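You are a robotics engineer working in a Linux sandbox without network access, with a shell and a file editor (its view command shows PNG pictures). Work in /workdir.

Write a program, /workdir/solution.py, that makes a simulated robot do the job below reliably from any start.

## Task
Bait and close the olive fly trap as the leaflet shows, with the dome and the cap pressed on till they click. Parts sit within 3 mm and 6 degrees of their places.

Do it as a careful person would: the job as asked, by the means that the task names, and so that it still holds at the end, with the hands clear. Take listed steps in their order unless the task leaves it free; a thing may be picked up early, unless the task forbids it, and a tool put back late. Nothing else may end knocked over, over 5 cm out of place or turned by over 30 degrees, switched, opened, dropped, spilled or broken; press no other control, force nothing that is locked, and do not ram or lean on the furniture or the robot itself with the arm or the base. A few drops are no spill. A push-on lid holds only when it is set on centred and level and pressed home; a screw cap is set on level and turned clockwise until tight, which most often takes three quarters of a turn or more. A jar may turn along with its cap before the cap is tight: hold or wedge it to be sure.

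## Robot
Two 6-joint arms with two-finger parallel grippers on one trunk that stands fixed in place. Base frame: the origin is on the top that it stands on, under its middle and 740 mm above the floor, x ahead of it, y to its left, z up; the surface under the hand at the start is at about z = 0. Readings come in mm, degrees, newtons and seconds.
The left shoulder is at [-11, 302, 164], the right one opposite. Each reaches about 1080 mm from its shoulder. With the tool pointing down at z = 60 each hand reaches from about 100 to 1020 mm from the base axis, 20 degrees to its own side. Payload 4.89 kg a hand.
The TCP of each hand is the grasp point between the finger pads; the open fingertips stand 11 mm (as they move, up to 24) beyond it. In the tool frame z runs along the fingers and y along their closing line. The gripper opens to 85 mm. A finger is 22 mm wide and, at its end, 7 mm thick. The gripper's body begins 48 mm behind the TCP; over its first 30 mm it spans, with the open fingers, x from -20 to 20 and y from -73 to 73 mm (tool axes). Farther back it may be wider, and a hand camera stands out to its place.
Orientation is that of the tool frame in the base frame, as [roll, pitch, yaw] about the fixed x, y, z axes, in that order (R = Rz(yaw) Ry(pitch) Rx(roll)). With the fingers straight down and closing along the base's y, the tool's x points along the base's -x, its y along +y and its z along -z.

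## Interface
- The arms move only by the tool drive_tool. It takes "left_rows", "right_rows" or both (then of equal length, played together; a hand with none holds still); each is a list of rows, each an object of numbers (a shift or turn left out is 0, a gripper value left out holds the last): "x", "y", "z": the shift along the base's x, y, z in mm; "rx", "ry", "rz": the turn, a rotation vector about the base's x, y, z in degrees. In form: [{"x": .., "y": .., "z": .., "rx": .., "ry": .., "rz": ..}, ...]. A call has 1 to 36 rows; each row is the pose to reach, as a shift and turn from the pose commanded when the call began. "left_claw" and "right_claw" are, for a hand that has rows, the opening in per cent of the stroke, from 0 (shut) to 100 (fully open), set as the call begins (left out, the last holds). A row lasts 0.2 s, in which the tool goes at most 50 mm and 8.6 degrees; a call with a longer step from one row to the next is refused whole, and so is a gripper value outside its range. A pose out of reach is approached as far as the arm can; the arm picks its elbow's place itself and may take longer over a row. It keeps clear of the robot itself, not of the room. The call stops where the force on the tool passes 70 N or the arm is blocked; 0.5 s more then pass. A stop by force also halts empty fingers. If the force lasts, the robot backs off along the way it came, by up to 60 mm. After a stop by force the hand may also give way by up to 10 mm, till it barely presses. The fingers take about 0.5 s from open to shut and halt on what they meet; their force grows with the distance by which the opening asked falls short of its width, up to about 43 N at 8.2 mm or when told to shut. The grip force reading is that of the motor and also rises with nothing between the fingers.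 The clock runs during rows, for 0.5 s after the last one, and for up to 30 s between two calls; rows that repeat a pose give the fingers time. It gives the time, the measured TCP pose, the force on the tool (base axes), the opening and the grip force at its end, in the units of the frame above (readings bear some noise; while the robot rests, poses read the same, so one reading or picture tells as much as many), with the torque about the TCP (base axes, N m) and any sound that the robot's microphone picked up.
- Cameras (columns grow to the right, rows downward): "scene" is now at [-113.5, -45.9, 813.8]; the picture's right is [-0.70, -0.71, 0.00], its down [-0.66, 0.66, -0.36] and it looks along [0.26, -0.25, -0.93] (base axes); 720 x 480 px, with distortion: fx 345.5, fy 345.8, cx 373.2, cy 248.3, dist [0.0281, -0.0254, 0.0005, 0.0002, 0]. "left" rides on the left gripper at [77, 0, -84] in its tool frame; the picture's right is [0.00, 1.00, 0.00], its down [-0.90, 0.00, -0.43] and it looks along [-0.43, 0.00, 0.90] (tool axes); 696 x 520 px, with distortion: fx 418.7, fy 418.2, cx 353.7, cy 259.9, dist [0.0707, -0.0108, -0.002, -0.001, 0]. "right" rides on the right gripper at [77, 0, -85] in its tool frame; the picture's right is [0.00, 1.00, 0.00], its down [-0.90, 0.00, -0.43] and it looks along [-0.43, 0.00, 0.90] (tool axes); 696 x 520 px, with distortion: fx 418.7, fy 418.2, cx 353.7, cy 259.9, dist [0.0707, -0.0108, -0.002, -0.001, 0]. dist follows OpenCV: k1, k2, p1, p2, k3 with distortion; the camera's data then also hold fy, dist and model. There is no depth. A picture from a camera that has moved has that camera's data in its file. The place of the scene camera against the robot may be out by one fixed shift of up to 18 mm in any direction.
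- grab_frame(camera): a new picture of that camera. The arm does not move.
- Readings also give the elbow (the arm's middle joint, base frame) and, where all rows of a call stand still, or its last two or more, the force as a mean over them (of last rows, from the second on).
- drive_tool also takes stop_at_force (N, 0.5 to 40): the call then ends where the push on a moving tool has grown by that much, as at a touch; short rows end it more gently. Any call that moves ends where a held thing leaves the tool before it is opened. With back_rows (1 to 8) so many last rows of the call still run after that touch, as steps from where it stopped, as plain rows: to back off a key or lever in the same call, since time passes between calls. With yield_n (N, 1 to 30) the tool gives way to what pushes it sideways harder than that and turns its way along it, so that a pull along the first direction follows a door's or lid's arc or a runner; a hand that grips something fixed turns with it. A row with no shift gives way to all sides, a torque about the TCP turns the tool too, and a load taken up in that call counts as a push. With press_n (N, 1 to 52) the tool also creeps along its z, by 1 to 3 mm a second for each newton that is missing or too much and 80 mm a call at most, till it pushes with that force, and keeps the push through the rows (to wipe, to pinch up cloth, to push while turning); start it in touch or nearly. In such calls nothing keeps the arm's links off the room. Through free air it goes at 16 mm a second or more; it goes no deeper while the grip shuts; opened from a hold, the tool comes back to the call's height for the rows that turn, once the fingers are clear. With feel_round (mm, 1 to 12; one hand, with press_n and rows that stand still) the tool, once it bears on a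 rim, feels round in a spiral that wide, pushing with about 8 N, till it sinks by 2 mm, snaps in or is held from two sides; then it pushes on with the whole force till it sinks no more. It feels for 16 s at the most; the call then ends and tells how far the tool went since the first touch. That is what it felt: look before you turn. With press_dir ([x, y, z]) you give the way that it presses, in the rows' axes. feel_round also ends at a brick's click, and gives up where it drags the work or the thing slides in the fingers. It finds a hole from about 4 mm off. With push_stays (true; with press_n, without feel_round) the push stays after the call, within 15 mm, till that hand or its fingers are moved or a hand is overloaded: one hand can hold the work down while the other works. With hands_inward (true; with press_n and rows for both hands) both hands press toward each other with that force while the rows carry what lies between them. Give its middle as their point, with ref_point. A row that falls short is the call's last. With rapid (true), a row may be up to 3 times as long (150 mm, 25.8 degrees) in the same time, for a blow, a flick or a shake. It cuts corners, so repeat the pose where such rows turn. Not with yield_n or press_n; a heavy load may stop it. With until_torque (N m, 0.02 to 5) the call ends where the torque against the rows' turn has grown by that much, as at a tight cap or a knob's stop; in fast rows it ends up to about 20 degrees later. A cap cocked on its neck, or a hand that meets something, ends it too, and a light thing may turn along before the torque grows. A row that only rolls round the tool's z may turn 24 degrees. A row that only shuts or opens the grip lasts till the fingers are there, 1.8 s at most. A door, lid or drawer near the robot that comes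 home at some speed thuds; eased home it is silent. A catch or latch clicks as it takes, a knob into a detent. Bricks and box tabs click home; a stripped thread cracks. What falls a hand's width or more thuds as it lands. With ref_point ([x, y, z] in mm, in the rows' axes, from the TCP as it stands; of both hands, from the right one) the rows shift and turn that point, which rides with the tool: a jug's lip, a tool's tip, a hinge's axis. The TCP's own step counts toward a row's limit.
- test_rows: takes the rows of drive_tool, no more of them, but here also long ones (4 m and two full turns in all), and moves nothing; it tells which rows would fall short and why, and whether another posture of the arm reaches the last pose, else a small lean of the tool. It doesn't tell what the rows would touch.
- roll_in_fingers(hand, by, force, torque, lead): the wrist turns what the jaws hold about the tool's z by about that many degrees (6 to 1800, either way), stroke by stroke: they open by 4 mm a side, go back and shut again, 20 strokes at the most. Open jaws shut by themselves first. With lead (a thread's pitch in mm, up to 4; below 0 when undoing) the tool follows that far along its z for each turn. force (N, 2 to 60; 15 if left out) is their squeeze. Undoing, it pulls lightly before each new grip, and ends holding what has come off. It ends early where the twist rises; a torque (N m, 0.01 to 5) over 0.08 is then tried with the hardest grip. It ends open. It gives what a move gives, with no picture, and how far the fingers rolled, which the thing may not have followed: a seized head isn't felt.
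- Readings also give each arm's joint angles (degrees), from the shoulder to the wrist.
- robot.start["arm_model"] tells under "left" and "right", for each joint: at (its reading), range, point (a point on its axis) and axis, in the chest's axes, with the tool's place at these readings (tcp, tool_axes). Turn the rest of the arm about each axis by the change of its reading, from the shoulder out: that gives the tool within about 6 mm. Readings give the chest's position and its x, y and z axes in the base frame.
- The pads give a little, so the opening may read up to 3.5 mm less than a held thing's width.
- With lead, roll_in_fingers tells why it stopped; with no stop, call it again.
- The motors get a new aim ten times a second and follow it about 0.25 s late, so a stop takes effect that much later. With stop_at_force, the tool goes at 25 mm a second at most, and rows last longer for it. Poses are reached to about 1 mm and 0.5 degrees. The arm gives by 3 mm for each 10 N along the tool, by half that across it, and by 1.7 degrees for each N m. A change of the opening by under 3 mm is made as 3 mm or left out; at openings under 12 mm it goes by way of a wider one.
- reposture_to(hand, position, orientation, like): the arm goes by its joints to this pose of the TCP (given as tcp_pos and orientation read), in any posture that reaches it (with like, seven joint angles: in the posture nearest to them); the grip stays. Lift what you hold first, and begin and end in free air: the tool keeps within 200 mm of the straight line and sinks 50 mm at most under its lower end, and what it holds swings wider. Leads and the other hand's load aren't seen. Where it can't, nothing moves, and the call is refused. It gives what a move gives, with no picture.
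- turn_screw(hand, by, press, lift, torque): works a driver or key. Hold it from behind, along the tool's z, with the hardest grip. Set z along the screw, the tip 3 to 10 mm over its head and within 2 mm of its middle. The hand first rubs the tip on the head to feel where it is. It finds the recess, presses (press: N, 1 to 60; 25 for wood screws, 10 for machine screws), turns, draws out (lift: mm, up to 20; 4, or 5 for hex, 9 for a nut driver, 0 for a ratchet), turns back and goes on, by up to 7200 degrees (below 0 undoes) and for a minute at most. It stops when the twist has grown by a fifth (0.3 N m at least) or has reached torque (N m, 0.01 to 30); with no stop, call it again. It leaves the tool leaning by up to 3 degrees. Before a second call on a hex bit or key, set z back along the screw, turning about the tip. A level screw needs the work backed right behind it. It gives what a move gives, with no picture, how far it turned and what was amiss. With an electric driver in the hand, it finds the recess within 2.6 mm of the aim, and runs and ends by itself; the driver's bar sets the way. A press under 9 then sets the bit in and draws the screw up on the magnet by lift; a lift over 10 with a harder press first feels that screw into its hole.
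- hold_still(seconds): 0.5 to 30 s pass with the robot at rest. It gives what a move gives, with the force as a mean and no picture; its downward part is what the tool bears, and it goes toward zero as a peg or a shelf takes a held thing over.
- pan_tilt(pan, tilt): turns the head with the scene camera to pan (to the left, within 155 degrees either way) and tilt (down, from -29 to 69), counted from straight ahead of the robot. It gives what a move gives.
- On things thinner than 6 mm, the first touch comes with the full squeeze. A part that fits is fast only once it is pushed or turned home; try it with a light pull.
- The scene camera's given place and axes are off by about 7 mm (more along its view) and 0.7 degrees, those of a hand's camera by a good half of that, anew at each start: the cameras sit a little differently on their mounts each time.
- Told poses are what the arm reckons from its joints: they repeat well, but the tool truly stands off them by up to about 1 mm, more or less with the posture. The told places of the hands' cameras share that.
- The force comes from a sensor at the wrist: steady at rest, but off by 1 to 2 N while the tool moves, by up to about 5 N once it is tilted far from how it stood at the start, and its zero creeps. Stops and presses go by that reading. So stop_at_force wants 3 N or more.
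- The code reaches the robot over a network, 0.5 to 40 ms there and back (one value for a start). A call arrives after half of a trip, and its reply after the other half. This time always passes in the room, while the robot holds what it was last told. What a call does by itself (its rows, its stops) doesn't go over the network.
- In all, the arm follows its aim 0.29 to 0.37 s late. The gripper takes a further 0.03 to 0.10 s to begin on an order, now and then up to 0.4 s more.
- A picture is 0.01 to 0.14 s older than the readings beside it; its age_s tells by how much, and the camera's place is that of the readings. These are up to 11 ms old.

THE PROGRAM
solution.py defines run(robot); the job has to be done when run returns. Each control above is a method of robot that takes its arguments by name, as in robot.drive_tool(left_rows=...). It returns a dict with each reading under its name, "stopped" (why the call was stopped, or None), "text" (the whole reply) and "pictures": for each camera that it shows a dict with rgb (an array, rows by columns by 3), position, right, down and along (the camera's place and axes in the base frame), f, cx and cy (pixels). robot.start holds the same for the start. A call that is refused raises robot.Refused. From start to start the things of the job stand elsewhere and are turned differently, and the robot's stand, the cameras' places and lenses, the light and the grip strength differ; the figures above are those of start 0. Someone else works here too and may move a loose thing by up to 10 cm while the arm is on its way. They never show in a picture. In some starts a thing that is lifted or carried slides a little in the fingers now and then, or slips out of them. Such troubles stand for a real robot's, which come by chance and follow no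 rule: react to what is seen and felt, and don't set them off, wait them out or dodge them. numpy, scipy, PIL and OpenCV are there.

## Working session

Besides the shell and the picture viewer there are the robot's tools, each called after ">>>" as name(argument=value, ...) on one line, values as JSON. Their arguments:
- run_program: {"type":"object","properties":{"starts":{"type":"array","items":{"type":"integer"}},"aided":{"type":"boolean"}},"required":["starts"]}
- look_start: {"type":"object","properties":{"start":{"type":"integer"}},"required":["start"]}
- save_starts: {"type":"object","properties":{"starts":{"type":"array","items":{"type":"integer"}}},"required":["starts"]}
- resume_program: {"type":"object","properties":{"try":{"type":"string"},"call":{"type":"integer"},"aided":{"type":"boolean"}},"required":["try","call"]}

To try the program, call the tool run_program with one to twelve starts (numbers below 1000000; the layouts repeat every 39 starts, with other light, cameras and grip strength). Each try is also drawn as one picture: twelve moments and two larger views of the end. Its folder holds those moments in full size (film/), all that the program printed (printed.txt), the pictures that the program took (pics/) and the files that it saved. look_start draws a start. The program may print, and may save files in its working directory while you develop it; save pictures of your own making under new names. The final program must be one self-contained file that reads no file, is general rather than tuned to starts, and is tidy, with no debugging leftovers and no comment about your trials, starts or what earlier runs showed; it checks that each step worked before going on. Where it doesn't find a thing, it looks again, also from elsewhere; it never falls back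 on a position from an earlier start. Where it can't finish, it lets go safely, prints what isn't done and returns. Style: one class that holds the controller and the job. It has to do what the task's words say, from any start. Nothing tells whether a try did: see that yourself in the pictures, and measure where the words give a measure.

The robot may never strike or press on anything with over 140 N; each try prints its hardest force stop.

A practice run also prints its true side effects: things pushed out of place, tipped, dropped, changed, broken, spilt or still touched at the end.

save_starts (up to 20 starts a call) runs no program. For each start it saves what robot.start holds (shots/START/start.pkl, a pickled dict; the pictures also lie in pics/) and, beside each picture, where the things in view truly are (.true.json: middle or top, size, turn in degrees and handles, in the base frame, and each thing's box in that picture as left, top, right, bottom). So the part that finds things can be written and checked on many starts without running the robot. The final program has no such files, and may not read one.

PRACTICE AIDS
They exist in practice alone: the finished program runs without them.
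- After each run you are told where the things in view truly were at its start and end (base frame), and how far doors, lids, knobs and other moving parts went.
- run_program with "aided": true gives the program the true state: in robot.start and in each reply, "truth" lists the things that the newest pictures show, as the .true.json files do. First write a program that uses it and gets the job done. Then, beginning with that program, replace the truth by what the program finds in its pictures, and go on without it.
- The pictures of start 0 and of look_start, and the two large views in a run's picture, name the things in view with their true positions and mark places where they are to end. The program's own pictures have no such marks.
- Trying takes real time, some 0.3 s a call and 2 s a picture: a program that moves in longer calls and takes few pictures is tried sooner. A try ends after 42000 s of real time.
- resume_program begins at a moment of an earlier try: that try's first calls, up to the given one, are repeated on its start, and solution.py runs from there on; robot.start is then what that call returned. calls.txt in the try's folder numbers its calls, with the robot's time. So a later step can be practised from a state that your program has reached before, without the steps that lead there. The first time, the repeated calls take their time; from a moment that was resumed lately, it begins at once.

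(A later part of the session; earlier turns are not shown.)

```bash
cd /workdir/dev; cat p0_head.py p1_move.py
```

```text
"""Bait and close the olive fly trap.

Tablets go into the bowl's cups, the dome is snapped on, basket and lure go into its neck and
the cap is snapped on. Lengths are in mm, angles in degrees and forces in N.

Every part is a turned shape, so its pose is a foot (the middle of its underside) and an axis.
A grip is such a pose in the tool's frame. A tool pose is x, y, z, two leans and a yaw; with no
lean the fingers point straight down and the hand's camera stands on the side opposite the yaw.
"""
from contextlib import contextmanager, suppress
from functools import lru_cache
from itertools import islice, product
from types import SimpleNamespace

import cv2
import numpy as np
from scipy.optimize import least_squares
from scipy.spatial.transform import Rotation

UP = np.array([0.0, 0.0, 1.0])
RAISED = np.array([0.0, 0.0, 1.0, 0.0, 0.0, 0.0])
DOWN = np.diag([-1.0, 1.0, -1.0])
YAWS = np.arange(0, 360, 15)

# The robot: shoulders, the side to which each arm is offset, and balls that cover fixed parts.
SHOULDERS = {'left': np.array([60.0, 420.0, 164.0]), 'right': np.array([60.0, -420.0, 164.0])}
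OFFSET_SIDE = {'left': -1, 'right': 1}
HOUSING, HOUSING_RADIUS = (75, 150), 78
MAST = np.array([-60.0, 0.0, 0.0])
PLINTH_RADIUS, PLINTH_HEIGHT = 98, 75
OTHER = {'left': 'right', 'right': 'left'}
FIXED_BALLS = np.array(
    [(0, 0, 15, 64), (0, 0, 65, 45), (38, 0, 96, 28), (-65, 0, 96, 48)]
    + [((107 - z) / 8, 0, z, 32) for z in range(110, 860, 45)]
    + [(60, y, z, r) for y in (420, -420) for z, r in ((100, 70), (164, 72))], float)
# The middle of the ground that both hands reach with ease, and how far a part is slid at a time.
OPEN_GROUND, SLIDE = np.array([330.0, 0.0, 0.0]), 45
# Rest poses, as bearing and distance from the shoulder, and height.
RESTS = {'left': [(-45, 430, 620), (-45, 270, 620)],
         'right': [(b, 460, 450) for b in (15, -25, -65, -105, -145)]
         + [(b, reach, 600) for b in (55, 35, 15, -25, -65, -105) for reach in (460, 270)]}

# Half sections (radius, height), running outward along the underside and back over the top.
SECTIONS = {
    'bowl': [(26.7, 0), (61, 0), (64.7, 8), (66.3, 34), (62.5, 34), (62, 42), (61.2, 42.8),
             (58.8, 43), (57.5, 4), (29, 4), (18.2, 42), (15.1, 42)],
    'cup': [(13.6, 0), (13.6, 7.8), (12, 7.8), (10.6, 6.6), (10.6, 0)],
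    'tablet': [(0, 0), (9, 0), (10, 1), (10, 21), (9, 22), (0, 22)],
    'dome': [(64, 0), (66.6, 0), (66.8, 11.6), (63.5, 31), (61.2, 46.2), (48.5, 63.7), (22, 73),
             (22, 82), (26.6, 82), (26.6, 85.3), (22, 85.3), (22, 93.3), (20.4, 95.3), (16, 95),
             (15.9, 71.3)],
    'basket': [(0, 0), (12.8, 0), (14.6, 1.5), (14.6, 30), (21, 30), (21, 38), (12.2, 38),
               (12.2, 4), (0, 4)],
    'lure': [(0, 0), (8.4, 0), (10, 1.5), (10, 42.5), (8.4, 44), (0, 44)],
    'cap': [(22, 0), (26.3, 0), (26.1, 30), (24.1, 34.7), (0, 39), (0, 30), (22, 30)],
}
CUP_RING = 44
LOOP_HEIGHT, LOOP_RADIUS, LOOP_WIRE = 46.1, 10.65, 2.4
COLOURS = {'bowl': 'yellow', 'tablet': 'white', 'dome': 'white', 'basket': 'green',
           'lure': 'red', 'cap': 'green'}
STEPS = ('tablet', 'tablet', 'tablet', 'dome', 'basket', 'lure', 'cap')
# Where a part is gripped: its width there, the height over its foot, and the depth in the fingers.
GRIPS = {'tablet': (20, 15, 5), 'dome': (44, 91, 5), 'basket': (42, 36, 5), 'lure': (20, 41, 5), 'cap': (52, 17, 5)}
LEANING_GRIPS = {'tablet': (20, 11.5, 0.5), 'dome': (53, 84.5, 5), 'basket': (42, 34, 5), 'lure': (20, 24, 0.5),
                 'cap': (52, 22, 12)}
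UPENDED_GRIPS = {**LEANING_GRIPS, 'basket': (29, 14, 5)}
# The tilts at which a part can come to rest after a fall.
FALLS = {'bowl': (), 'tablet': (90,), 'lure': (90,), 'basket': (77, 180), 'cap': (90, 132), 'dome': (126, 135, 180)}
# Up to this tilt a part is only propped up by something, and can be gripped along its axis.
PROPPED = 40
# Height of each part's foot when it is home, and of the rim that it has to pass.
SEATS = {'bowl': (0, 0), 'tablet': (4, 12), 'dome': (34, 43), 'basket': (99, 129),
         'lure': (103, 137), 'cap': (118, 129)}
SNAPS = ('dome', 'cap')
RODS = ('tablet', 'lure')


class Setback(Exception):
    """A step did not work out."""


class NoWay(Setback):
    """The working arm cannot get to where it is needed."""


def turn(axis, degrees):
    """Rotation matrix about an axis."""
    return Rotation.from_rotvec(np.multiply(axis, degrees), degrees=True).as_matrix()


def unit(vector):
    return vector / (np.linalg.norm(vector, axis=-1, keepdims=True) + 1e-9)


def bearing(degrees):
    """Level unit vector, or one for each angle."""
    angle = np.radians(degrees)
    return np.stack([np.cos(angle), np.sin(angle), 0 * angle], -1)


def direction(vector):
    """Angle of a vector seen from above."""
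    return np.degrees(np.arctan2(vector[..., 1], vector[..., 0]))


def apart(a, b):
    """Level distance between places."""
    return np.linalg.norm(np.asarray(a)[..., :2] - np.asarray(b)[..., :2], axis=-1)


def wrap(degrees):
    return (degrees + 180) % 360 - 180


def slant(axis):
    """Smallest turn, as a rotation vector, that takes the vertical to the axis."""
    return unit(np.cross(UP, axis) + [1e-5, 0, 0]) * np.degrees(np.arccos(np.clip(axis[2], -1, 1)))


def upright_to(axis):
    return turn(slant(axis), 1)


def tool_axes(pose):
    """The tool's axes at a pose, or at each of several."""
    return turn(UP, pose[..., 5:]) @ turn(pose[..., 3:] * [1, 1, 0], 1) @ DOWN


def tool_pose(place, axes):
    tipped = slant(-axes[:, 2])
    yaw = direction(-turn(tipped, -1) @ axes[:, 0])
    return np.r_[place, (turn(UP, -yaw) @ tipped)[:2], yaw]


def fingertip(opening):
    """How far the fingertips stand beyond the TCP."""
    return np.sqrt(56.8 ** 2 - (opening / 2 - 5.5) ** 2) - 32.1


def part_at(kind, foot, axis=UP, squeeze=np.eye(3)):
    return SimpleNamespace(kind=kind, foot=np.array(foot, float), axis=np.array(axis, float), squeeze=squeeze)


def extent(kind):
    """Radius and height."""
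    return np.max(SECTIONS[kind], axis=0)


def middle(part):
    return part.foot + part.axis * extent(part.kind)[1] / 2


def tilt_of(part):
    return np.linalg.norm(slant(part.axis))


def resting(kind, place, tilt=0, azimuth=0):
    """A part that is tipped toward a bearing and rests with its middle over a place."""
    axis = turn(bearing(azimuth + 90), tilt) @ UP
    lowest = np.min(SECTIONS[kind] @ np.array([-np.hypot(*axis[:2]), axis[2]]))
    return part_at(kind, place - axis * [1, 1, 0] * extent(kind)[1] / 2 - lowest * UP, axis)


def ways_to_rest(kind, place):
    return [resting(kind, place, tilt, azimuth) for tilt in (0,) + FALLS[kind]
            for azimuth in range(0, 360, 30 if tilt % 180 else 360)]


def ways_to_lean(kind, place):
    return [resting(kind, place, tilt, azimuth) for tilt in range(5, PROPPED, 5)
            for azimuth in np.arange(0, 360, 300 / tilt)]


def best_fit(fits):
    return max(fits, key=lambda fit: fit.support)


def surface(part, step):
    """Points round each corner of a part's section, some degrees apart."""
    rings = [r * bearing(np.arange(0, 360, step)) + z * UP for r, z in SECTIONS[part.kind]]
    return part.foot + np.concatenate(rings) @ upright_to(part.axis).T


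@lru_cache(None)
def distance_map(kind):
    """Distance from a part's hull, by height (from 100 under its foot) and radius."""
    section = SECTIONS[kind] + [(0, 0)] + [(LOOP_RADIUS + LOOP_WIRE, 58), (0, 60)] * (kind == 'cap')
    hull = cv2.convexHull(np.int32(section + [(0, extent(kind)[1])]) + [0, 100])
    return cv2.distanceTransform(cv2.fillConvexPoly(np.ones((320, 200), np.uint8), hull, 0), cv2.DIST_L2, 5)


def distance_from(part, points):
    height = (points - part.foot) @ part.axis
    radius = np.sqrt(np.maximum(((points - part.foot) ** 2).sum(-1) - height ** 2, 0))
    return distance_map(part.kind)[np.clip(height + 100.5, 0, 319).astype(int), np.clip(radius + 0.5, 0, 199).astype(int)]


def grip_on(kind, lean=0, tilt=0):
    """The grip on a part, with the fingers leaning from its axis by some angle.

    Tablets sit off centre, so that the fingers clear the bowl's wall. A grip also tells the bearing
    of the cap's loop, whether it is fit for seating the part, and at what tilt to set it down if not.
    """
    width, height, depth = (UPENDED_GRIPS if abs(lean) > 100 else LEANING_GRIPS if lean else GRIPS)[kind]
    axis = (turn([0, 1, 0], lean) @ DOWN).T @ UP
    pad = np.array([-3 * (kind == 'tablet' and not lean), 0, fingertip(width) - depth])
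    grip = part_at(kind, pad - axis * height, axis)
    grip.width, grip.lean, grip.loop, grip.sound, grip.tilt = width, lean, 0, not lean, tilt
    return grip


def standing(grip, foot, yaws, tilt=0):
    """Tool poses, one for each yaw, at which a gripped part has its foot at a place, tipped toward the yaw."""
    poses = np.zeros((len(yaws), 6))
    poses[:, 3:5], poses[:, 5] = [0, tilt] - slant(DOWN @ grip.axis)[:2], yaws
    poses[:, :3] = foot - tool_axes(poses) @ grip.foot
    return poses


def taking(grip, part):
    """Tool poses at which a grip takes a part as it rests, with the fingers closing level."""
    tilt = tilt_of(part)
    if tilt < 1:
        return standing(grip, part.foot, YAWS)
    yaws = YAWS if tilt > 179 else direction(part.axis)[None]
    ends = [(part.foot, yaws, tilt)]
    if part.kind in RODS:
        ends.append((2 * middle(part) - part.foot, yaws + 180, 180 - tilt))
    poses = np.concatenate([standing(grip, foot, yaws + 180 * (sign < 0), sign * tilt)
                            for foot, yaws, tilt in ends for sign in (1, -1)])
    return poses[abs(poses[:, 4]) < abs(poses[:, 4]).min() + 45]


def setting(grip, place, yaws=YAWS):
    """Tool poses at which a gripped part comes to rest at a place."""
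    tilt = -np.sign(grip.lean) * grip.tilt
    return standing(grip, np.array([resting(grip.kind, place, grip.tilt, yaw + 180 * (tilt < 0)).foot for yaw in yaws]), yaws, tilt)


class TrapJob:
    """Finds the parts, plans the arms' ways and builds the trap, with one hand at work at a time."""

    def __init__(self, robot):
        self.robot = robot
        self.reading = robot.start
        self.aims = {hand: tool_pose(*self.measured(hand)) for hand in SHOULDERS}
        self.hand = 'right'
        self.mounts = {camera: np.zeros(6) for camera in ('left', 'right', 'scene')}
        self.wood = dict.fromkeys(self.mounts, (0.24, 0.41))
        self.calibrated = set()
        self.overview = None
        self.leaflet = None
        self.loose = []
        self.bowl = None
        self.cups = np.array([0.0, 120.0, 240.0])
        self.filled = []
        self.done = []
        self.upset = set()
        self.mislaid = False
        self.barred = []
        self.bumps = []
        self.hindrances = 0
        self.held = None
        self.unloaded = 0
        self.clicked = False

    # ------------------------------------------------------------------ room

    @staticmethod
    def heading(hand, poses):
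        """Bearing of the arm's plane, and the wrist's place."""
        wrist = poses[..., :3] - 242 * tool_axes(poses)[..., 2]
        offset = np.degrees(np.arcsin(134 / np.maximum(apart(wrist, SHOULDERS[hand]), 134)))
        return direction(wrist - SHOULDERS[hand]) - OFFSET_SIDE[hand] * offset, wrist

    def swing(self, hand):
        """The headings between which an arm can swing before its shoulder's housing meets a tall part."""
        headings = np.r_[self.heading(hand, self.aims[hand])[0], np.arange(-168, 169, 2)]
        centres = SHOULDERS[hand] + OFFSET_SIDE[hand] * bearing(headings + 90)[:, None] * np.array(HOUSING)[:, None]
        gaps = self.from_things(np.insert(centres, 3, HOUSING_RADIUS, 2), self.loose + self.trap())
        blocked = headings[gaps < min(0, gaps[0] - 1)]
        return max(blocked[blocked < headings[0]], default=-168), min(blocked[blocked > headings[0]], default=168)

    def arm_balls(self, hand, poses):
        """Balls that cover an arm at each pose, and how far the pose lies within its reach."""
        shoulder = SHOULDERS[hand]
        heading, wrist = self.heading(hand, poses)
        ahead, aside = bearing(heading), OFFSET_SIDE[hand] * bearing(heading + 90)
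        knuckle = wrist - 100 * unit(np.cross(tool_axes(poses)[..., 2], bearing(heading + 90)))
        end = knuckle - 134 * aside
        length = np.linalg.norm(end - shoulder, axis=1)
        rise = (np.arctan2(end[:, 2] - shoulder[2], ((end - shoulder) * ahead).sum(1))
                + np.arccos(np.clip((425 ** 2 - 392 ** 2 + length ** 2) / (2 * 425 * length), -1, 1)))[:, None]
        elbow = shoulder + 425 * (ahead * np.cos(rise) + UP * np.sin(rise))
        balls = [(shoulder + aside * out, HOUSING_RADIUS) for out in HOUSING]
        balls += [(shoulder + 138 * aside + (elbow - shoulder) * t, 56) for t in np.linspace(0.2, 1, 6)]
        balls += [(elbow + (end - elbow) * t, 48) for t in np.linspace(0, 0.85, 6)]
        balls += [(centre, 56) for centre in (end, knuckle, wrist)]
        low, high = self.swing(hand)
        limits = [806 - length, np.linalg.norm(end - shoulder - 20 * UP, axis=1) - 148,
                  3 * (173 - abs(wrap(poses[:, 5] - heading))), 3 * (heading - low), 3 * (high - heading)]
        limits += [apart(elbow + aside * out, MAST) - 104 for out in (0, 70, 138)]
        return np.stack([np.c_[centre, np.full(len(poses), r)] for centre, r in balls], 1), np.min(limits, 0)

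    @staticmethod
    def hand_balls(poses, opening, grip=None):
        """Balls that cover a hand, its camera and what it holds at each pose."""
        y, z = opening / 2, fingertip(opening)
        finger = [(x, y + out, z - back, r) for x in (-5, 5) for out, back, r in ((4, 5, 6), (7, 20, 9))]
        finger += [(0, y + 12, z - 40, 17), (0, 35 + 0.4 * y, -62, 22)]
        balls = np.r_[finger, np.multiply(finger, [1, -1, 1, 1]),
                      [(0, 0, -88, 40), (0, 0, -140, 42), (0, 0, -190, 42), (45, 0, -120, 25), (77, 0, -100, 26)]]
        if grip:
            skin = surface(grip, 30 if grip.kind == 'dome' else 60)
            balls = np.r_[balls, np.c_[skin, np.zeros(len(skin))]]
        centres = poses[:, None, :3] + np.einsum('nij,mj->nmi', tool_axes(poses), balls[:, :3])
        return np.concatenate([centres, np.broadcast_to(balls[:, 3:], (len(poses), len(balls), 1))], 2)

    @staticmethod
    def between(some, others):
        """Least gap, for each pose, between two sets of balls."""
        a, b = some[..., :, None, :], others[..., None, :, :]
        return (np.sqrt(sum((a[..., i] - b[..., i]) ** 2 for i in range(3))) - a[..., 3] - b[..., 3]).min((-1, -2))

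    def from_robot(self, balls):
        """Least gap, for each pose, to the robot's fixed parts."""
        plinths = [np.maximum(apart(balls, shoulder) - PLINTH_RADIUS, balls[..., 2] - PLINTH_HEIGHT)
                   for shoulder in SHOULDERS.values()]
        return np.minimum(self.between(balls, FIXED_BALLS), (np.min(plinths, 0) - balls[..., 3]).min(-1))

    def whole_arm(self, hand, poses):
        return np.concatenate([self.arm_balls(hand, poses)[0], self.hand_balls(poses, 85)], 1)

    def from_things(self, balls, things):
        """Least gap, for each pose, to some parts, the leaflet and the row of things beside it."""
        points = balls[..., :3]
        gaps = [np.full(points.shape[:-1], 200.0)] + [distance_from(thing, points) for thing in things]
        if self.leaflet:
            back, left, up = np.moveaxis((points - self.leaflet.foot) @ turn(UP, self.leaflet.yaw), -1, 0)
            gaps.append(np.max([0.5 * up - 0.866 * back, abs(left) - 215, up - 270], 0))
            row = np.max([-30 - back, left + 250, up - 115], 0)
            gaps.append(np.maximum(row, balls[..., 3] + 8 + np.maximum(row, -70) / 10))
        return (np.min(gaps, 0) - balls[..., 3]).min(-1)

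    def room(self, hand, poses, opening, grip=None, things=None, alone=False):
        """For each pose, the hand's gap to the things, and the margin that the robot leaves it.

        Alone, the hand may count on the other arm being at whichever rest suits it best.
        """
        things = self.loose + self.trap() if things is None else things
        arm, reach = self.arm_balls(hand, poses)
        tool = self.hand_balls(poses, opening, grip)
        margins = [reach, self.between(tool, arm[:, :8]), self.from_things(arm[:, 2:], self.loose + self.trap()),
                   self.from_robot(np.concatenate([tool, arm[:, 8:]], 1)),
                   4 * np.where(tool[..., 3] > 0, tool[..., 2] - tool[..., 3], 99).min(1)]
        margins += [np.linalg.norm(poses[:, :3] - bump, axis=1) - 25 for bump in self.bumps]
        idle = self.whole_arm(OTHER[hand], self.rests(OTHER[hand])[:5] if alone else self.aims[OTHER[hand]][None])
        margins.append(np.max([self.between(np.concatenate([tool, arm], 1), balls) for balls in idle], 0))
        return self.from_things(tool, things), np.min(margins, 0)

    def besides(self, target):
        """All the parts but a target; where that belongs to the trap, all but the trap."""
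        spared = [target] + self.trap() * bool(self.on_trap(target)) if target else []
        return [thing for thing in self.loose + self.trap()
                if not any(other.kind == thing.kind and apart(other.foot, thing.foot) < 1 for other in spared)]

    def space(self, kind, places, target=None):
        """The gap round a part of a kind at each of some places."""
        balls = np.c_[places + 20 * UP, np.full(len(places), extent(kind)[0])][:, None]
        return np.minimum(self.from_things(balls, self.besides(target)), self.from_robot(balls))

    def merit(self, hand, poses, opening, target=None, rise=80):
        """How well a hand can go straight down to each pose at a target; below zero it cannot."""
        things = self.besides(target)
        column = np.concatenate([poses + RAISED * rise * share for share in (0, 0.3, 0.6, 1)])
        gap, margin = (v.reshape(4, -1).min(0) for v in self.room(hand, column, opening, things=things, alone=True))
        facing = np.cos(np.radians(poses[:, 5] - self.leaflet.yaw))
        worth = np.minimum(gap, 20) + 0.4 * np.minimum(margin, 30) + 2 * (1 + facing)
        return np.where((gap > 0) & (margin > 0), worth, np.minimum(gap, margin) - 1)

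    def ranked(self, poses, opening, target=None, rise=80):
        """The poses that the working hand can go down to, the best and nearest first."""
        merit = self.merit(self.hand, poses, opening, target, rise)
        turns = abs(self.unwound(poses)[:, 5] - self.unwound(self.aims[self.hand])[5])
        return poses[[i for i in np.argsort(0.03 * turns - merit) if merit[i] > 0]]

    def over(self, place, heights):
        """Poses with the fingers straight down over a place, at the first of some heights that the hand can get to."""
        for height in heights:
            poses = self.ranked(np.array([[*place[:2], height, 0, 0, yaw] for yaw in YAWS]), 85, rise=0)
            if len(poses):
                break
        return poses

    def unwound(self, poses):
        """The poses with their yaws counted the way that the working wrist can turn."""
        poses, heading = np.array(poses, float), self.heading(self.hand, poses)[0]
        poses[..., 5] = heading + wrap(poses[..., 5] - heading)
        return poses

    def line(self, start, goal, step=40, curved=False):
        """Poses one row apart, on a straight line or on a curve round the shoulder."""
        start, goal = self.unwound(start), self.unwound(goal)
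        shoulder = SHOULDERS[self.hand]
        (near, far), (first, last) = (f(np.array([start[:3], goal[:3]]) - shoulder) for f in (
            lambda v: apart(v, 0 * v), direction))
        length = np.linalg.norm(np.r_[goal[:3] - start[:3], curved * max(near, far) * np.radians(last - first)])
        count = int(max(length / step, np.linalg.norm(goal[3:] - start[3:]) / 7.5)) + 1
        share = np.arange(1, count + 1)[:, None] / count
        poses = start + (goal - start) * share
        if curved:
            poses[:, :2] = (shoulder + (near + (far - near) * share) * bearing(first + (last - first) * share[:, 0]))[:, :2]
        return poses

    def routes(self, goal, opening=None, alone=False):
        """Yield clear ways to a goal, as poses that lead to some height, across, and on to the goal."""
        start, opening = self.aims[self.hand], max(self.read('opening'), opening or 0)
        far = apart(start, goal) > 40 or np.linalg.norm(goal[3:5] - start[3:5]) > 10
        under = -self.hand_balls(np.array([goal]) * (1 - RAISED), opening, self.held)[0, :, 2].min()
        lowest = max(min(start[2], goal[2]), far * (under + (60 if self.held else 110)))
        heights = np.arange(lowest, max(lowest, 480) + 1, 25)
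        spans = [(max(h, start[2]), max(h, goal[2])) for h in heights] + [(h, h) for h in heights]
        spans += [pair for h in heights[1:8] for pair in ((lowest, h), (h, lowest))]
        for span, curved in product(dict.fromkeys(spans), (False, True)):
            first, last = (pose + RAISED * (height - pose[2]) for pose, height in zip((start, goal), span))
            up, across, down = self.line(start, first), self.line(first, last, 15, curved), self.line(last, goal)
            gap, margin = self.room(self.hand, np.r_[[start], up, across, down], opening, self.held, alone=alone)
            if gap[len(up):-len(down)].min() > (18 if far else 4) and margin.min() > min(margin[0] - 1, 0):
                yield np.r_[up, self.line(first, last, curved=curved), down]

    # ------------------------------------------------------------------ moving

    def measured(self, hand):
        """Place and axes of a tool as last read."""
        return (np.array(self.reading[hand + '_tcp_pos'], float),
                Rotation.from_euler('xyz', self.reading[hand + '_orientation'], degrees=True).as_matrix())

    def read(self, name):
        return self.reading[f'{self.hand}_{name}']

    def rows(self, poses):
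        """Poses as shifts and turns from the working hand's present aim."""
        aim = self.unwound(self.aims[self.hand])
        turns = Rotation.from_matrix(tool_axes(poses) @ tool_axes(aim).T).as_rotvec(degrees=True)
        long_way = abs(self.unwound(poses)[:, 5] - aim[5] - turns[:, 2]) > 180
        turns[long_way] -= 360 * unit(turns[long_way])
        rows = np.c_[poses[:, :3] - aim[:3], turns].tolist()
        return {self.hand + '_rows': [dict(zip(('x', 'y', 'z', 'rx', 'ry', 'rz'), row)) for row in rows]}

    def in_reach(self, poses):
        sparse = poses[np.unique(np.linspace(0, len(poses) - 1, 30).round().astype(int))]
        return 'fall short' not in self.robot.test_rows(**self.rows(sparse))['text']

    def drive(self, poses, opening=None, loaded=False, **options):
        """Run the working hand through poses; tells whether it got to the last one."""
        if opening is not None:
            options[self.hand + '_claw'] = float(np.clip(opening / 0.85, 0, 100))
        for i in range(0, len(poses), 20):
            aim = poses[i:i + 20][-1]
            self.reading = self.robot.drive_tool(**self.rows(poses[i:i + 20]), **options)
            self.clicked |= 'snap' in str(self.reading.get('heard'))
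            pose = tool_pose(*self.measured(self.hand))
            miss = self.unwound(pose) - self.unwound(aim)
            arrived = not self.reading['stopped'] and (loaded or np.linalg.norm(miss[:3]) < 5)
            self.aims[self.hand] = aim + miss * 0.4 * (not loaded) if arrived else pose
            if self.held and (self.read('opening') < self.held.width - 9 or 'left the tool' in str(self.reading['stopped'])):
                kind, self.held = self.held.kind, None
                self.lose(kind)
                raise Setback(f'the {kind} slipped out of the fingers')
            if not arrived:
                return False
        return True

    def follow(self, poses, opening=None):
        """Go along poses and settle at the last; where the arm is held up, back off and keep away from there."""
        way = np.r_[[self.aims[self.hand]], poses]
        if not self.drive(np.r_[poses, [poses[-1]] * 2], opening):
            here = self.aims[self.hand]
            before = way[max(np.linalg.norm(self.unwound(way) - self.unwound(here), axis=1).argmin() - 2, 0)]
            self.bumps.append(here[:3])
            self.drive(self.line(here, before, 15))
            raise Setback('the arm was held up on its way')

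    def move(self, goal, step=40):
        self.follow(self.line(self.aims[self.hand], goal, step))

    def rise(self, height):
        self.move(self.aims[self.hand] + RAISED * height, 20)

    def set_fingers(self, opening):
        self.drive(np.array([self.aims[self.hand]] * 4), opening, loaded=True)

    def go(self, goal, opening=None, depth=0):
        """Go to a pose if there is a clear way and the hand can sink some more there; tells whether it did."""
        for way in islice(self.routes(goal, opening), 3):
            if self.in_reach(np.r_[way, self.line(goal, goal - RAISED * depth)]):
                self.follow(way, opening)
                return True
        return False

    def travel(self, goals, opening=None, depth=0):
        """Go to the first of some goals that can be got to, if need be after moving the idle arm."""
        for goal in goals[:8]:
            if self.go(goal, opening, depth):
                return goal
        for goal in goals[:4]:
            for way in islice(self.routes(goal, opening, alone=True), 1):
                self.make_room(np.r_[[goal], way[:len(way) // 2:-3]])
                if self.go(goal, opening, depth):
                    return goal
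        self.bumps = []
        raise NoWay('there is no clear way for the arm')

    def rests(self, hand):
        return np.array([[*(SHOULDERS[hand] + reach * bearing(angle))[:2], height, 0, 0, angle - 17 * OFFSET_SIDE[hand]]
                         for angle, reach, height in RESTS[hand]])

    @contextmanager
    def other_hand(self):
        """Let the idle hand be the working one for a while."""
        self.hand, held, self.held = OTHER[self.hand], self.held, None
        try:
            yield
        finally:
            self.hand, self.held = OTHER[self.hand], held

    def make_room(self, poses):
        """Rest the idle arm clear of the poses that the work needs; the working arm stands back for that if need be."""
        idle = OTHER[self.hand]
        work = self.whole_arm(self.hand, np.concatenate([poses + RAISED * h for h in (0, 80, 160)])).reshape(-1, 4)
        rests = self.rests(idle)
        far = np.linalg.norm(rests[:, :3] - self.aims[idle][:3], axis=1)
        gaps = np.minimum(self.between(self.whole_arm(idle, rests), work), 70)
        for i in np.argsort(0.01 * far - gaps):
            with self.other_hand():
                if far[i] < 5 or self.go(rests[i]):
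                    return
                hindered = any(len(way) for way in self.routes(rests[i], alone=True))
            if hindered and any(map(self.go, self.rests(self.hand))):
                with self.other_hand():
                    if self.go(rests[i]):
                        return
```

```bash
cd /workdir/dev; cat p2_see.py
```

```text
    # ------------------------------------------------------------------ seeing

    def make_view(self, camera, picture):
        """A picture with its camera, its colour masks and the pixels free of the fingers."""
        left, _, right = np.linalg.svd(np.column_stack([picture[k] for k in ('right', 'down', 'along')]))
        rgb = cv2.GaussianBlur(np.asarray(picture['rgb'], np.float32), (0, 0), 0.7)
        view = SimpleNamespace(
            camera=camera, place=np.array(picture['position'], float), axes=left @ right,
            focus=np.array([picture['f'], picture['fy']]), dist=picture['dist'],
            centre=np.array([picture['cx'], picture['cy']]), tone=np.sqrt(rgb + 6))
        r, g, b = np.log(rgb + 6).transpose(2, 0, 1)
        warm, gold = r - g, g - b
        wood = (warm > 0.12) & (warm < 0.5) & (gold > 0.25) & (gold < 0.9) & (g > 4.2)
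        if wood.mean() > 0.1:
            self.wood[camera] = np.median(warm[wood]), np.median(gold[wood])
        warm, gold = warm - self.wood[camera][0], gold - self.wood[camera][1]
        view.masks = {
            'wood': (warm + gold > -0.25) & (warm > -0.13) & (warm < 0.4) & (gold < 0.6),
            'white': (warm + gold < -0.35) & (warm > -0.42) & (warm < 0) & (g > 4.0),
            'green': warm < -0.55,
            'red': (warm > 0.5) & (warm - gold > 0.55),
            'print': gold - warm > 0.17}
        solid = ((gold > 0.6) & (warm > -0.4) & (warm < 0.45)).astype(np.uint8)
        for outline in cv2.findContours(solid, cv2.RETR_EXTERNAL, cv2.CHAIN_APPROX_SIMPLE)[0]:
            cv2.fillConvexPoly(solid, cv2.convexHull(outline), 1)
        view.masks['yellow'] = solid > 0
        view.masks['white'] |= (solid > 0) & (warm + gold < -0.12) & (warm > -0.42) & (g > 4.0)
        view.free = np.ones(g.shape, np.uint8)
        if camera != 'scene':
            place, axes = self.measured(camera)
            opening = self.reading[camera + '_opening']
            y, z = opening / 2, fingertip(opening)
            corners = np.array([(x, *corner) for x in (-12, 12) for corner in (
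                (y - 1, z + 1), (y + 9, z + 1), (y + 20, z - 14), (75, -40), (y - 1, -40))])
            for side in (1, -1):
                pixels = self.project(view, place + (corners * [1, side, 1]) @ axes.T)
                cv2.fillConvexPoly(view.free, cv2.convexHull(pixels.astype(np.int32)), 0)
        view.open = view.free.copy()
        if self.held and camera == self.hand:
            cv2.fillConvexPoly(view.open, self.silhouette(view, self.in_hand()).astype(np.int32), 0)
        return view

    def look(self, camera=None):
        camera = camera or self.hand
        return self.make_view(camera, self.robot.grab_frame(camera=camera)['pictures'][camera])

    def eye(self, view, mount=None):
        """Place and axes of a view's camera, with the error of its mount taken out."""
        mount = self.mounts[view.camera] if mount is None else mount
        if view.camera == 'scene':
            return view.place + mount[:3], view.axes
        return view.place + view.axes @ mount[:3], view.axes @ turn(mount[3:], 1)

    def project(self, view, points, mount=None):
        place, axes = self.eye(view, mount)
        local = (points - place) @ axes
        flat = np.clip(local[..., :2] / np.maximum(local[..., 2:], 1), -2, 2)
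        x, y = flat[..., 0], flat[..., 1]
        k1, k2, p1, p2, k3 = view.dist
        rr = np.minimum(x * x + y * y, 2)
        gain = 1 + rr * (k1 + rr * (k2 + rr * k3))
        return view.centre + view.focus * np.stack(
            [x * gain + 2 * p1 * x * y + p2 * (rr + 2 * x * x),
             y * gain + 2 * p2 * x * y + p1 * (rr + 2 * y * y)], -1)

    @staticmethod
    def sample(image, pixels):
        """Values of an image at pixels given as rows by columns by 2; zero outside it."""
        return cv2.remap(image.astype(np.float32), pixels.astype(np.float32), None, cv2.INTER_LINEAR)

    def silhouette(self, view, part):
        """Convex outline of a part in a view."""
        return cv2.convexHull(self.project(view, surface(part, 15)).astype(np.float32))[:, 0]

    def overlap(self, view, part):
        """How a part's outline covers the pixels of its colour; None if it is mostly unseen."""
        outline = self.silhouette(view, part)
        area = cv2.contourArea(outline)
        band = int(np.clip(np.sqrt(area) / 6, 2, 20) + 0.5)
        low = np.maximum(outline.min(0).astype(int) - band - 1, 0)
        high = np.maximum(outline.max(0).astype(int) + band + 2, 0)
        window = np.s_[low[1]:high[1], low[0]:high[0]]
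        free = view.open[window] > 0
        if area < 10 or free.sum() < area / 2:
            return None
        shape = cv2.fillConvexPoly(np.zeros(free.shape, np.uint8), ((outline - low) * 16).astype(np.int32), 1, shift=4)
        grown = cv2.distanceTransform(1 - shape, cv2.DIST_L2, 3) <= band
        inside, around = free & (shape > 0), free & grown & (shape == 0)
        colour, wood, bowl = (view.masks[name][window] for name in (COLOURS[part.kind], 'wood', 'yellow'))
        if inside.sum() < area / 2 or not around.any():
            return None
        core = cv2.distanceTransform(shape, cv2.DIST_L2, 3) > band
        blob = (colour & grown | core) & free
        drift = np.argwhere(blob).mean(0) - np.argwhere(inside).mean(0) if blob.any() else np.zeros(2)
        return SimpleNamespace(
            score=colour[inside].mean() - colour[around].mean(), drift=drift[::-1],
            bare=wood[inside].mean(), ground=(wood | bowl & ~colour)[around].mean())

    def centre_on(self, view, part):
        """Slide a part level until its outline covers its colour; gives it with its overlap."""
        for _ in range(10):
            cover = self.overlap(view, part)
            if cover is None or np.linalg.norm(cover.drift) < 0.25:
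                break
            pixels = self.project(view, middle(part) + np.array([[0, 0, 0], [1, 0, 0], [0, 1, 0]]))
            step = np.linalg.lstsq((pixels[1:] - pixels[0]).T, cover.drift, rcond=None)[0]
            part = part_at(part.kind, part.foot + np.r_[step, 0], part.axis)
        part.cover = cover
        return part

    def likeliest(self, view, parts):
        """Those of some guesses that a view shows, each centred on its colour, best first."""
        found = [self.centre_on(view, part) for part in parts]
        found = [part for part in found if part.cover and part.cover.score > 0.05]
        return sorted(found, key=lambda part: 0.04 * (part.axis[2] < 0.99) - part.cover.score)[:60]

    def spot(self, view, kind, floor=0):
        """All the parts of one kind that a view shows resting at a height, best first."""
        radius, height = extent(kind)
        cell = max(2.5, radius / 10)
        x, y = np.meshgrid(np.arange(-250, 850, cell), np.arange(-800, 750, cell))
        grid = np.stack([x, y, np.full(x.shape, floor + height * 0.45)], -1)
        plan = self.sample(view.masks[COLOURS[kind]] * view.open, self.project(view, grid))
        spread = radius / cell
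        blobs = cv2.GaussianBlur(plan, (0, 0), spread * 0.6) - cv2.GaussianBlur(plan, (0, 0), spread * 1.5)
        peaks = (blobs > 0.2) & (blobs == cv2.dilate(blobs, np.ones((9, 9))))
        found = self.likeliest(view, [resting(kind, np.r_[at[:2], floor]) for at in grid[peaks][np.argsort(-blobs[peaks])][:25]])
        if kind in self.upset and floor < 10:
            found = [best for p in found if p.cover.ground > 0.25
                     for best in self.likeliest(view, ways_to_rest(kind, np.r_[middle(p)[:2], floor]) + [p])[:1]]
        return [p for p in found if p.cover.score > 0.55 and p.cover.ground > 0.4]

    def spot_leaflet(self, view):
        """Middle of the leaflet's front edge, the way it leans back, and how well that fits."""
        printed = [(-150, 195), (-49, 193), (52, 180), (153, 180), (-150, 48), (-49, 46), (52, 55), (153, 45)]
        blank = [(s, t) for s in (-200, -100, 0, 103, 203) for t in (15, 100, 165)]
        marks = {'print': [(t / 2, -s, t * 0.866) for s, t in printed],
                 'white': [(t / 2, -s, t * 0.866) for s, t in blank],
                 'wood': [(-20, s, 0) for s in range(-200, 201, 50)]}
        soft = {name: cv2.GaussianBlur(view.masks[name].astype(np.float32), (0, 0), 2.5) for name in marks}

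        def best(xs, ys, yaws):
            feet = np.stack(np.meshgrid(xs, ys, [0]), -1).reshape(-1, 1, 3)
            scores = np.array([sum(
                self.sample(soft[name], self.project(view, feet + points @ turn(UP, yaw).T)).mean(1)
                for name, points in marks.items()) for yaw in yaws])
            i, j = np.unravel_index(scores.argmax(), scores.shape)
            return feet[j, 0], yaws[i], scores[i, j] / 3

        foot, yaw, _ = best(np.arange(200, 750, 16), np.arange(-500, 500, 16), np.arange(-60, 80, 5))
        steps = np.arange(-15, 16, 3)
        foot, yaw, score = best(foot[0] + steps, foot[1] + steps, yaw + steps / 3)
        return SimpleNamespace(foot=foot.astype(float), yaw=yaw, score=score)

    def blank_leaflet(self, view):
        """Let the leaflet's white count as bare ground in a view."""
        corners = np.array([(t / 2, s, t * 0.866) for s, t in ((-210, 2), (210, 2), (210, 150), (-210, 150))])
        points = self.leaflet.foot + corners @ turn(UP, self.leaflet.yaw).T
        sides = np.linspace(points, np.roll(points, 1, 0), 12).transpose(1, 0, 2)[:, ::-1].reshape(-1, 3)
        face = cv2.fillPoly(np.zeros_like(view.free), [self.project(view, sides).astype(np.int32)], 1) > 0
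        view.masks['wood'] |= face & view.masks['white']
        view.masks['white'] &= ~face

    @staticmethod
    def edges(part, eye):
        """Points and directions, in the part's own frame, of the edges that an eye can see."""
        section = np.array(SECTIONS[part.kind], float)
        run = np.roll(section, -1, 0) - section
        normal = unit(run[:, ::-1] * [1, -1])
        eye = (eye - part.foot) @ upright_to(part.axis)
        away, toward = np.hypot(*eye[:2]) + 1e-6, direction(eye)
        lean = normal[:, 1] * (eye[2] - section[:, 1]) - normal[:, 0] * section[:, 0]
        points, ways = [], []
        for i, (r, z) in enumerate(section):
            angles = np.arange(0, 360, 4 if r > 30 else 7.5)
            before, after = (normal[j, 0] * away * np.cos(np.radians(angles)) + lean[j] > 0 for j in (i - 1, i))
            sharp = normal[i] @ normal[i - 1] < 0.5
            convex = run[i - 1, 0] * run[i, 1] > run[i - 1, 1] * run[i, 0]
            angles = toward + angles[((before != after) | (before & sharp)) & convex & (r > 0)]
            points.append(r * bearing(angles) + z * UP)
            ways.append(bearing(angles + 90))
            length = np.linalg.norm(run[i])
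            if length > 3 and r > 0 and abs(lean[i]) < abs(normal[i, 0]) * away:
                along = section[i] + np.arange(1, length - 0.9, 2)[:, None] * run[i] / length
                for side in (1, -1):
                    out = bearing(toward + side * np.degrees(np.arccos(-lean[i] / normal[i, 0] / away)))
                    points.append(along[:, :1] * out + along[:, 1:] * UP)
                    ways.append(np.tile((run[i, 0] * out + run[i, 1] * UP) / length, (len(along), 1)))
        points, ways = np.concatenate(points), np.concatenate(ways)
        seen = ~TrapJob.hidden(part.kind, points, eye)
        return points[seen], ways[seen]

    @staticmethod
    def hidden(kind, points, eye):
        """Which points a part hides from an eye, all in the part's own frame."""
        solid = cv2.fillPoly(np.zeros((420, 300), np.uint8), [np.int32(np.array(SECTIONS[kind]) * 4) + [0, 8]], 1)
        ways = unit(eye - points)
        first = np.maximum(((extent(kind)[1] / 2 * UP - points) * ways).sum(1) - 75, 2)
        rays = points[:, None] + ways[:, None] * (first[:, None] + np.arange(0, 150, 1.5))[..., None]
        cells = np.stack([np.hypot(rays[..., 0], rays[..., 1]), rays[..., 2] + 2], -1) * 4
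        return TrapJob.sample(cv2.erode(solid, np.ones((3, 3))), cells).max(1) > 0.5

    def trace(self, view, part, reach, others=()):
        """Pair the part's edge points with the picture's edges, up to some mm away."""
        eye = self.eye(view)[0]
        local, ways = self.edges(part, eye)
        axes = part.squeeze @ upright_to(part.axis)
        points = part.foot + local @ axes.T
        pixels = self.project(view, points)
        normals = unit(self.project(view, points + 0.1 * ways @ axes.T) - pixels)[:, ::-1] * [1, -1]
        reach = max(reach * view.focus[0] / np.linalg.norm(middle(part) - eye), 1.5)
        steps = np.arange(-reach - 1.5, reach + 1.6, 0.5)
        lines = pixels[:, None] + normals[:, None] * steps[:, None]
        tone = sum(self.sample(view.tone, lines + k * normals[:, None, ::-1] * [1, -1]) for k in (-1, 0, 1)) / 3
        change = tone[:, 4:] - tone[:, :-4]
        slope = np.linalg.norm(change - 0.6 * change.mean(2, keepdims=True), axis=2)
        steps, inner = steps[3:-3], slope[:, 1:-1]
        crest = (inner >= slope[:, :-2]) & (inner > slope[:, 2:])
        worth = crest * np.minimum(inner, 1.5) * np.exp(-(steps / reach) ** 2)
        rows, k = np.arange(len(points)), worth.argmax(1)
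        a, b, c = slope[rows, k], slope[rows, k + 1], slope[rows, k + 2]
        shift = steps[k] + 0.25 * (c - a) / np.maximum(2 * b - a - c, 1e-6)
        usable = self.sample(view.free, lines[:, [0, -1]]).min(1) > 0.99
        for other in others:
            frame = upright_to(other.axis)
            usable &= ~self.hidden(other.kind, (points - other.foot) @ frame, (eye - other.foot) @ frame)
        weight = np.clip(b / 0.8, 0, 1) * (worth[rows, k] > 0.08)
        return SimpleNamespace(
            local=local[usable], normals=normals[usable], weight=weight[usable],
            pixels=(pixels + normals * np.clip(shift, -reach, reach)[:, None])[usable])

    def refine(self, views, part, slack, reaches=(4, 2, 1), others=(), frame=np.eye(3),
               mount_slack=(0,) * 6):
        """Fit a part's edges to views of one camera, and that camera's mount where it has slack.

        The slack says how far the part may be off: along the frame's x, y, z and tipped about
        its x and y.
        The fitted part carries the share of its edges that the pictures bear out.
        """
        camera, pivot = views[0].camera, middle(part)
        slack = np.r_[slack, mount_slack]
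        free, start = slack > 0, self.mounts[camera]

        def unpack(values):
            change = np.zeros(11)
            change[free] = values * slack[free]
            tip = turn(frame[:, :2] @ change[3:5], 1)
            foot = pivot + frame @ change[:3] + tip @ (part.foot - pivot)
            return part_at(part.kind, foot, tip @ part.axis, part.squeeze), start + change[5:]

        def misses(values):
            moved, mount = unpack(values)
            axes = part.squeeze @ upright_to(moved.axis)
            return np.concatenate([
                ((self.project(view, moved.foot + t.local @ axes.T, mount) - t.pixels) * t.normals).sum(1)
                for view, t in zip(views, traces)])

        values, fitted = np.zeros(free.sum()), part
        for reach in reaches:
            traces = [self.trace(view, fitted, reach, others) for view in views]
            weight = np.concatenate([t.weight for t in traces])
            for scale in (2 * reach, reach, reach):
                trust = weight / np.sqrt(1 + (misses(values) / scale) ** 2) / (1 + reach)
                values = least_squares(lambda v: np.r_[misses(v) * trust, v], values, method='lm').x
            fitted, self.mounts[camera] = unpack(values)
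        fitted.borne_out = np.sum((abs(misses(values)) < 1.2) & (weight > 0.2))
        fitted.support = fitted.borne_out / max(len(weight), 20)
        return fitted

    def cup_angle(self, view, bowl):
        """Bearing of one of the bowl's three cups, by their bright rims or the tablets in them."""
        angles = np.arange(0, 360, 2)
        centres = (bowl.foot + CUP_RING * bearing(angles))[:, None]
        ring = bearing(np.arange(0, 360, 20))
        eye = self.eye(view)[0] - bowl.foot
        light = np.log(view.tone[..., 0])
        white = view.masks['white']

        def read(image, radius, height):
            return self.sample(image, self.project(view, centres + radius * ring + height * UP))

        rims = (centres + 12.3 * ring + 12 * UP - bowl.foot).reshape(-1, 3)
        seen = ~self.hidden('bowl', rims, eye).reshape(len(angles), -1) & (read(view.free & ~white, 12.3, 12) > 0.99)
        rise = read(light, 12.3, 12) - (read(light, 8, 8) + read(light, 16, 12)) / 2
        evidence = (np.clip(rise, -0.12, 0.12) * seen).mean(1) + 0.1 * read(white & view.free, 7, 26).mean(1)
        angle = angles[evidence.reshape(3, -1).sum(0).argmax()]
        sure, turns = [1e-3], [0]
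        for about in angle + np.array([0, 120, 240]):
            filled = read(white & view.free, 7, 26)[about // 2].mean() > 0.3
            guess = part_at('tablet' if filled else 'cup', self.cup_place(bowl, about))
            fit = self.refine([view], guess, (0.3, 3, 0, 0, 0), (1.5, 1, 0.7), [bowl], turn(UP, about))
            sure.append(fit.borne_out * (fit.support > 0.45) * (0.02 if filled else 1))
            turns.append(wrap(direction(fit.foot - bowl.foot) - about))
        return angle + np.average(turns, weights=sure)

    @staticmethod
    def cup_place(bowl, angle):
        return bowl.foot + CUP_RING * bearing(angle) + 4 * UP

    def loop_angle(self, view, cap):
        """Bearing of the plane of the cap's hanging loop."""
        plane = np.stack([bearing(np.arange(180)), np.tile(UP, (180, 1))], 1) @ (cap.squeeze @ upright_to(cap.axis)).T
        out, along = (bearing(np.arange(5, 360, 10) + start)[:, :2] @ plane for start in (0, 90))
        core = cap.foot + LOOP_HEIGHT * cap.axis + LOOP_RADIUS * out
        side = unit(np.cross(along, core - self.eye(view)[0]))
        edges = [self.project(view, np.concatenate([core + side * wire, core - side * wire], 1))
                 for wire in (LOOP_WIRE - 0.13, LOOP_WIRE + 0.13)]
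        slips = np.linspace(-0.9, 0.9, 5) * view.focus[0] / np.linalg.norm(core[0, 0] - view.place)
        score = 0
        for slip in product(slips, slips):
            inner, outer = (self.sample(view.tone, edge + slip) for edge in edges)
            score = np.maximum(score, np.minimum(np.linalg.norm(outer - inner, axis=2), 1.5).mean(1))
        return sum(np.roll(score, step) for step in range(-3, 4)).argmax()
```

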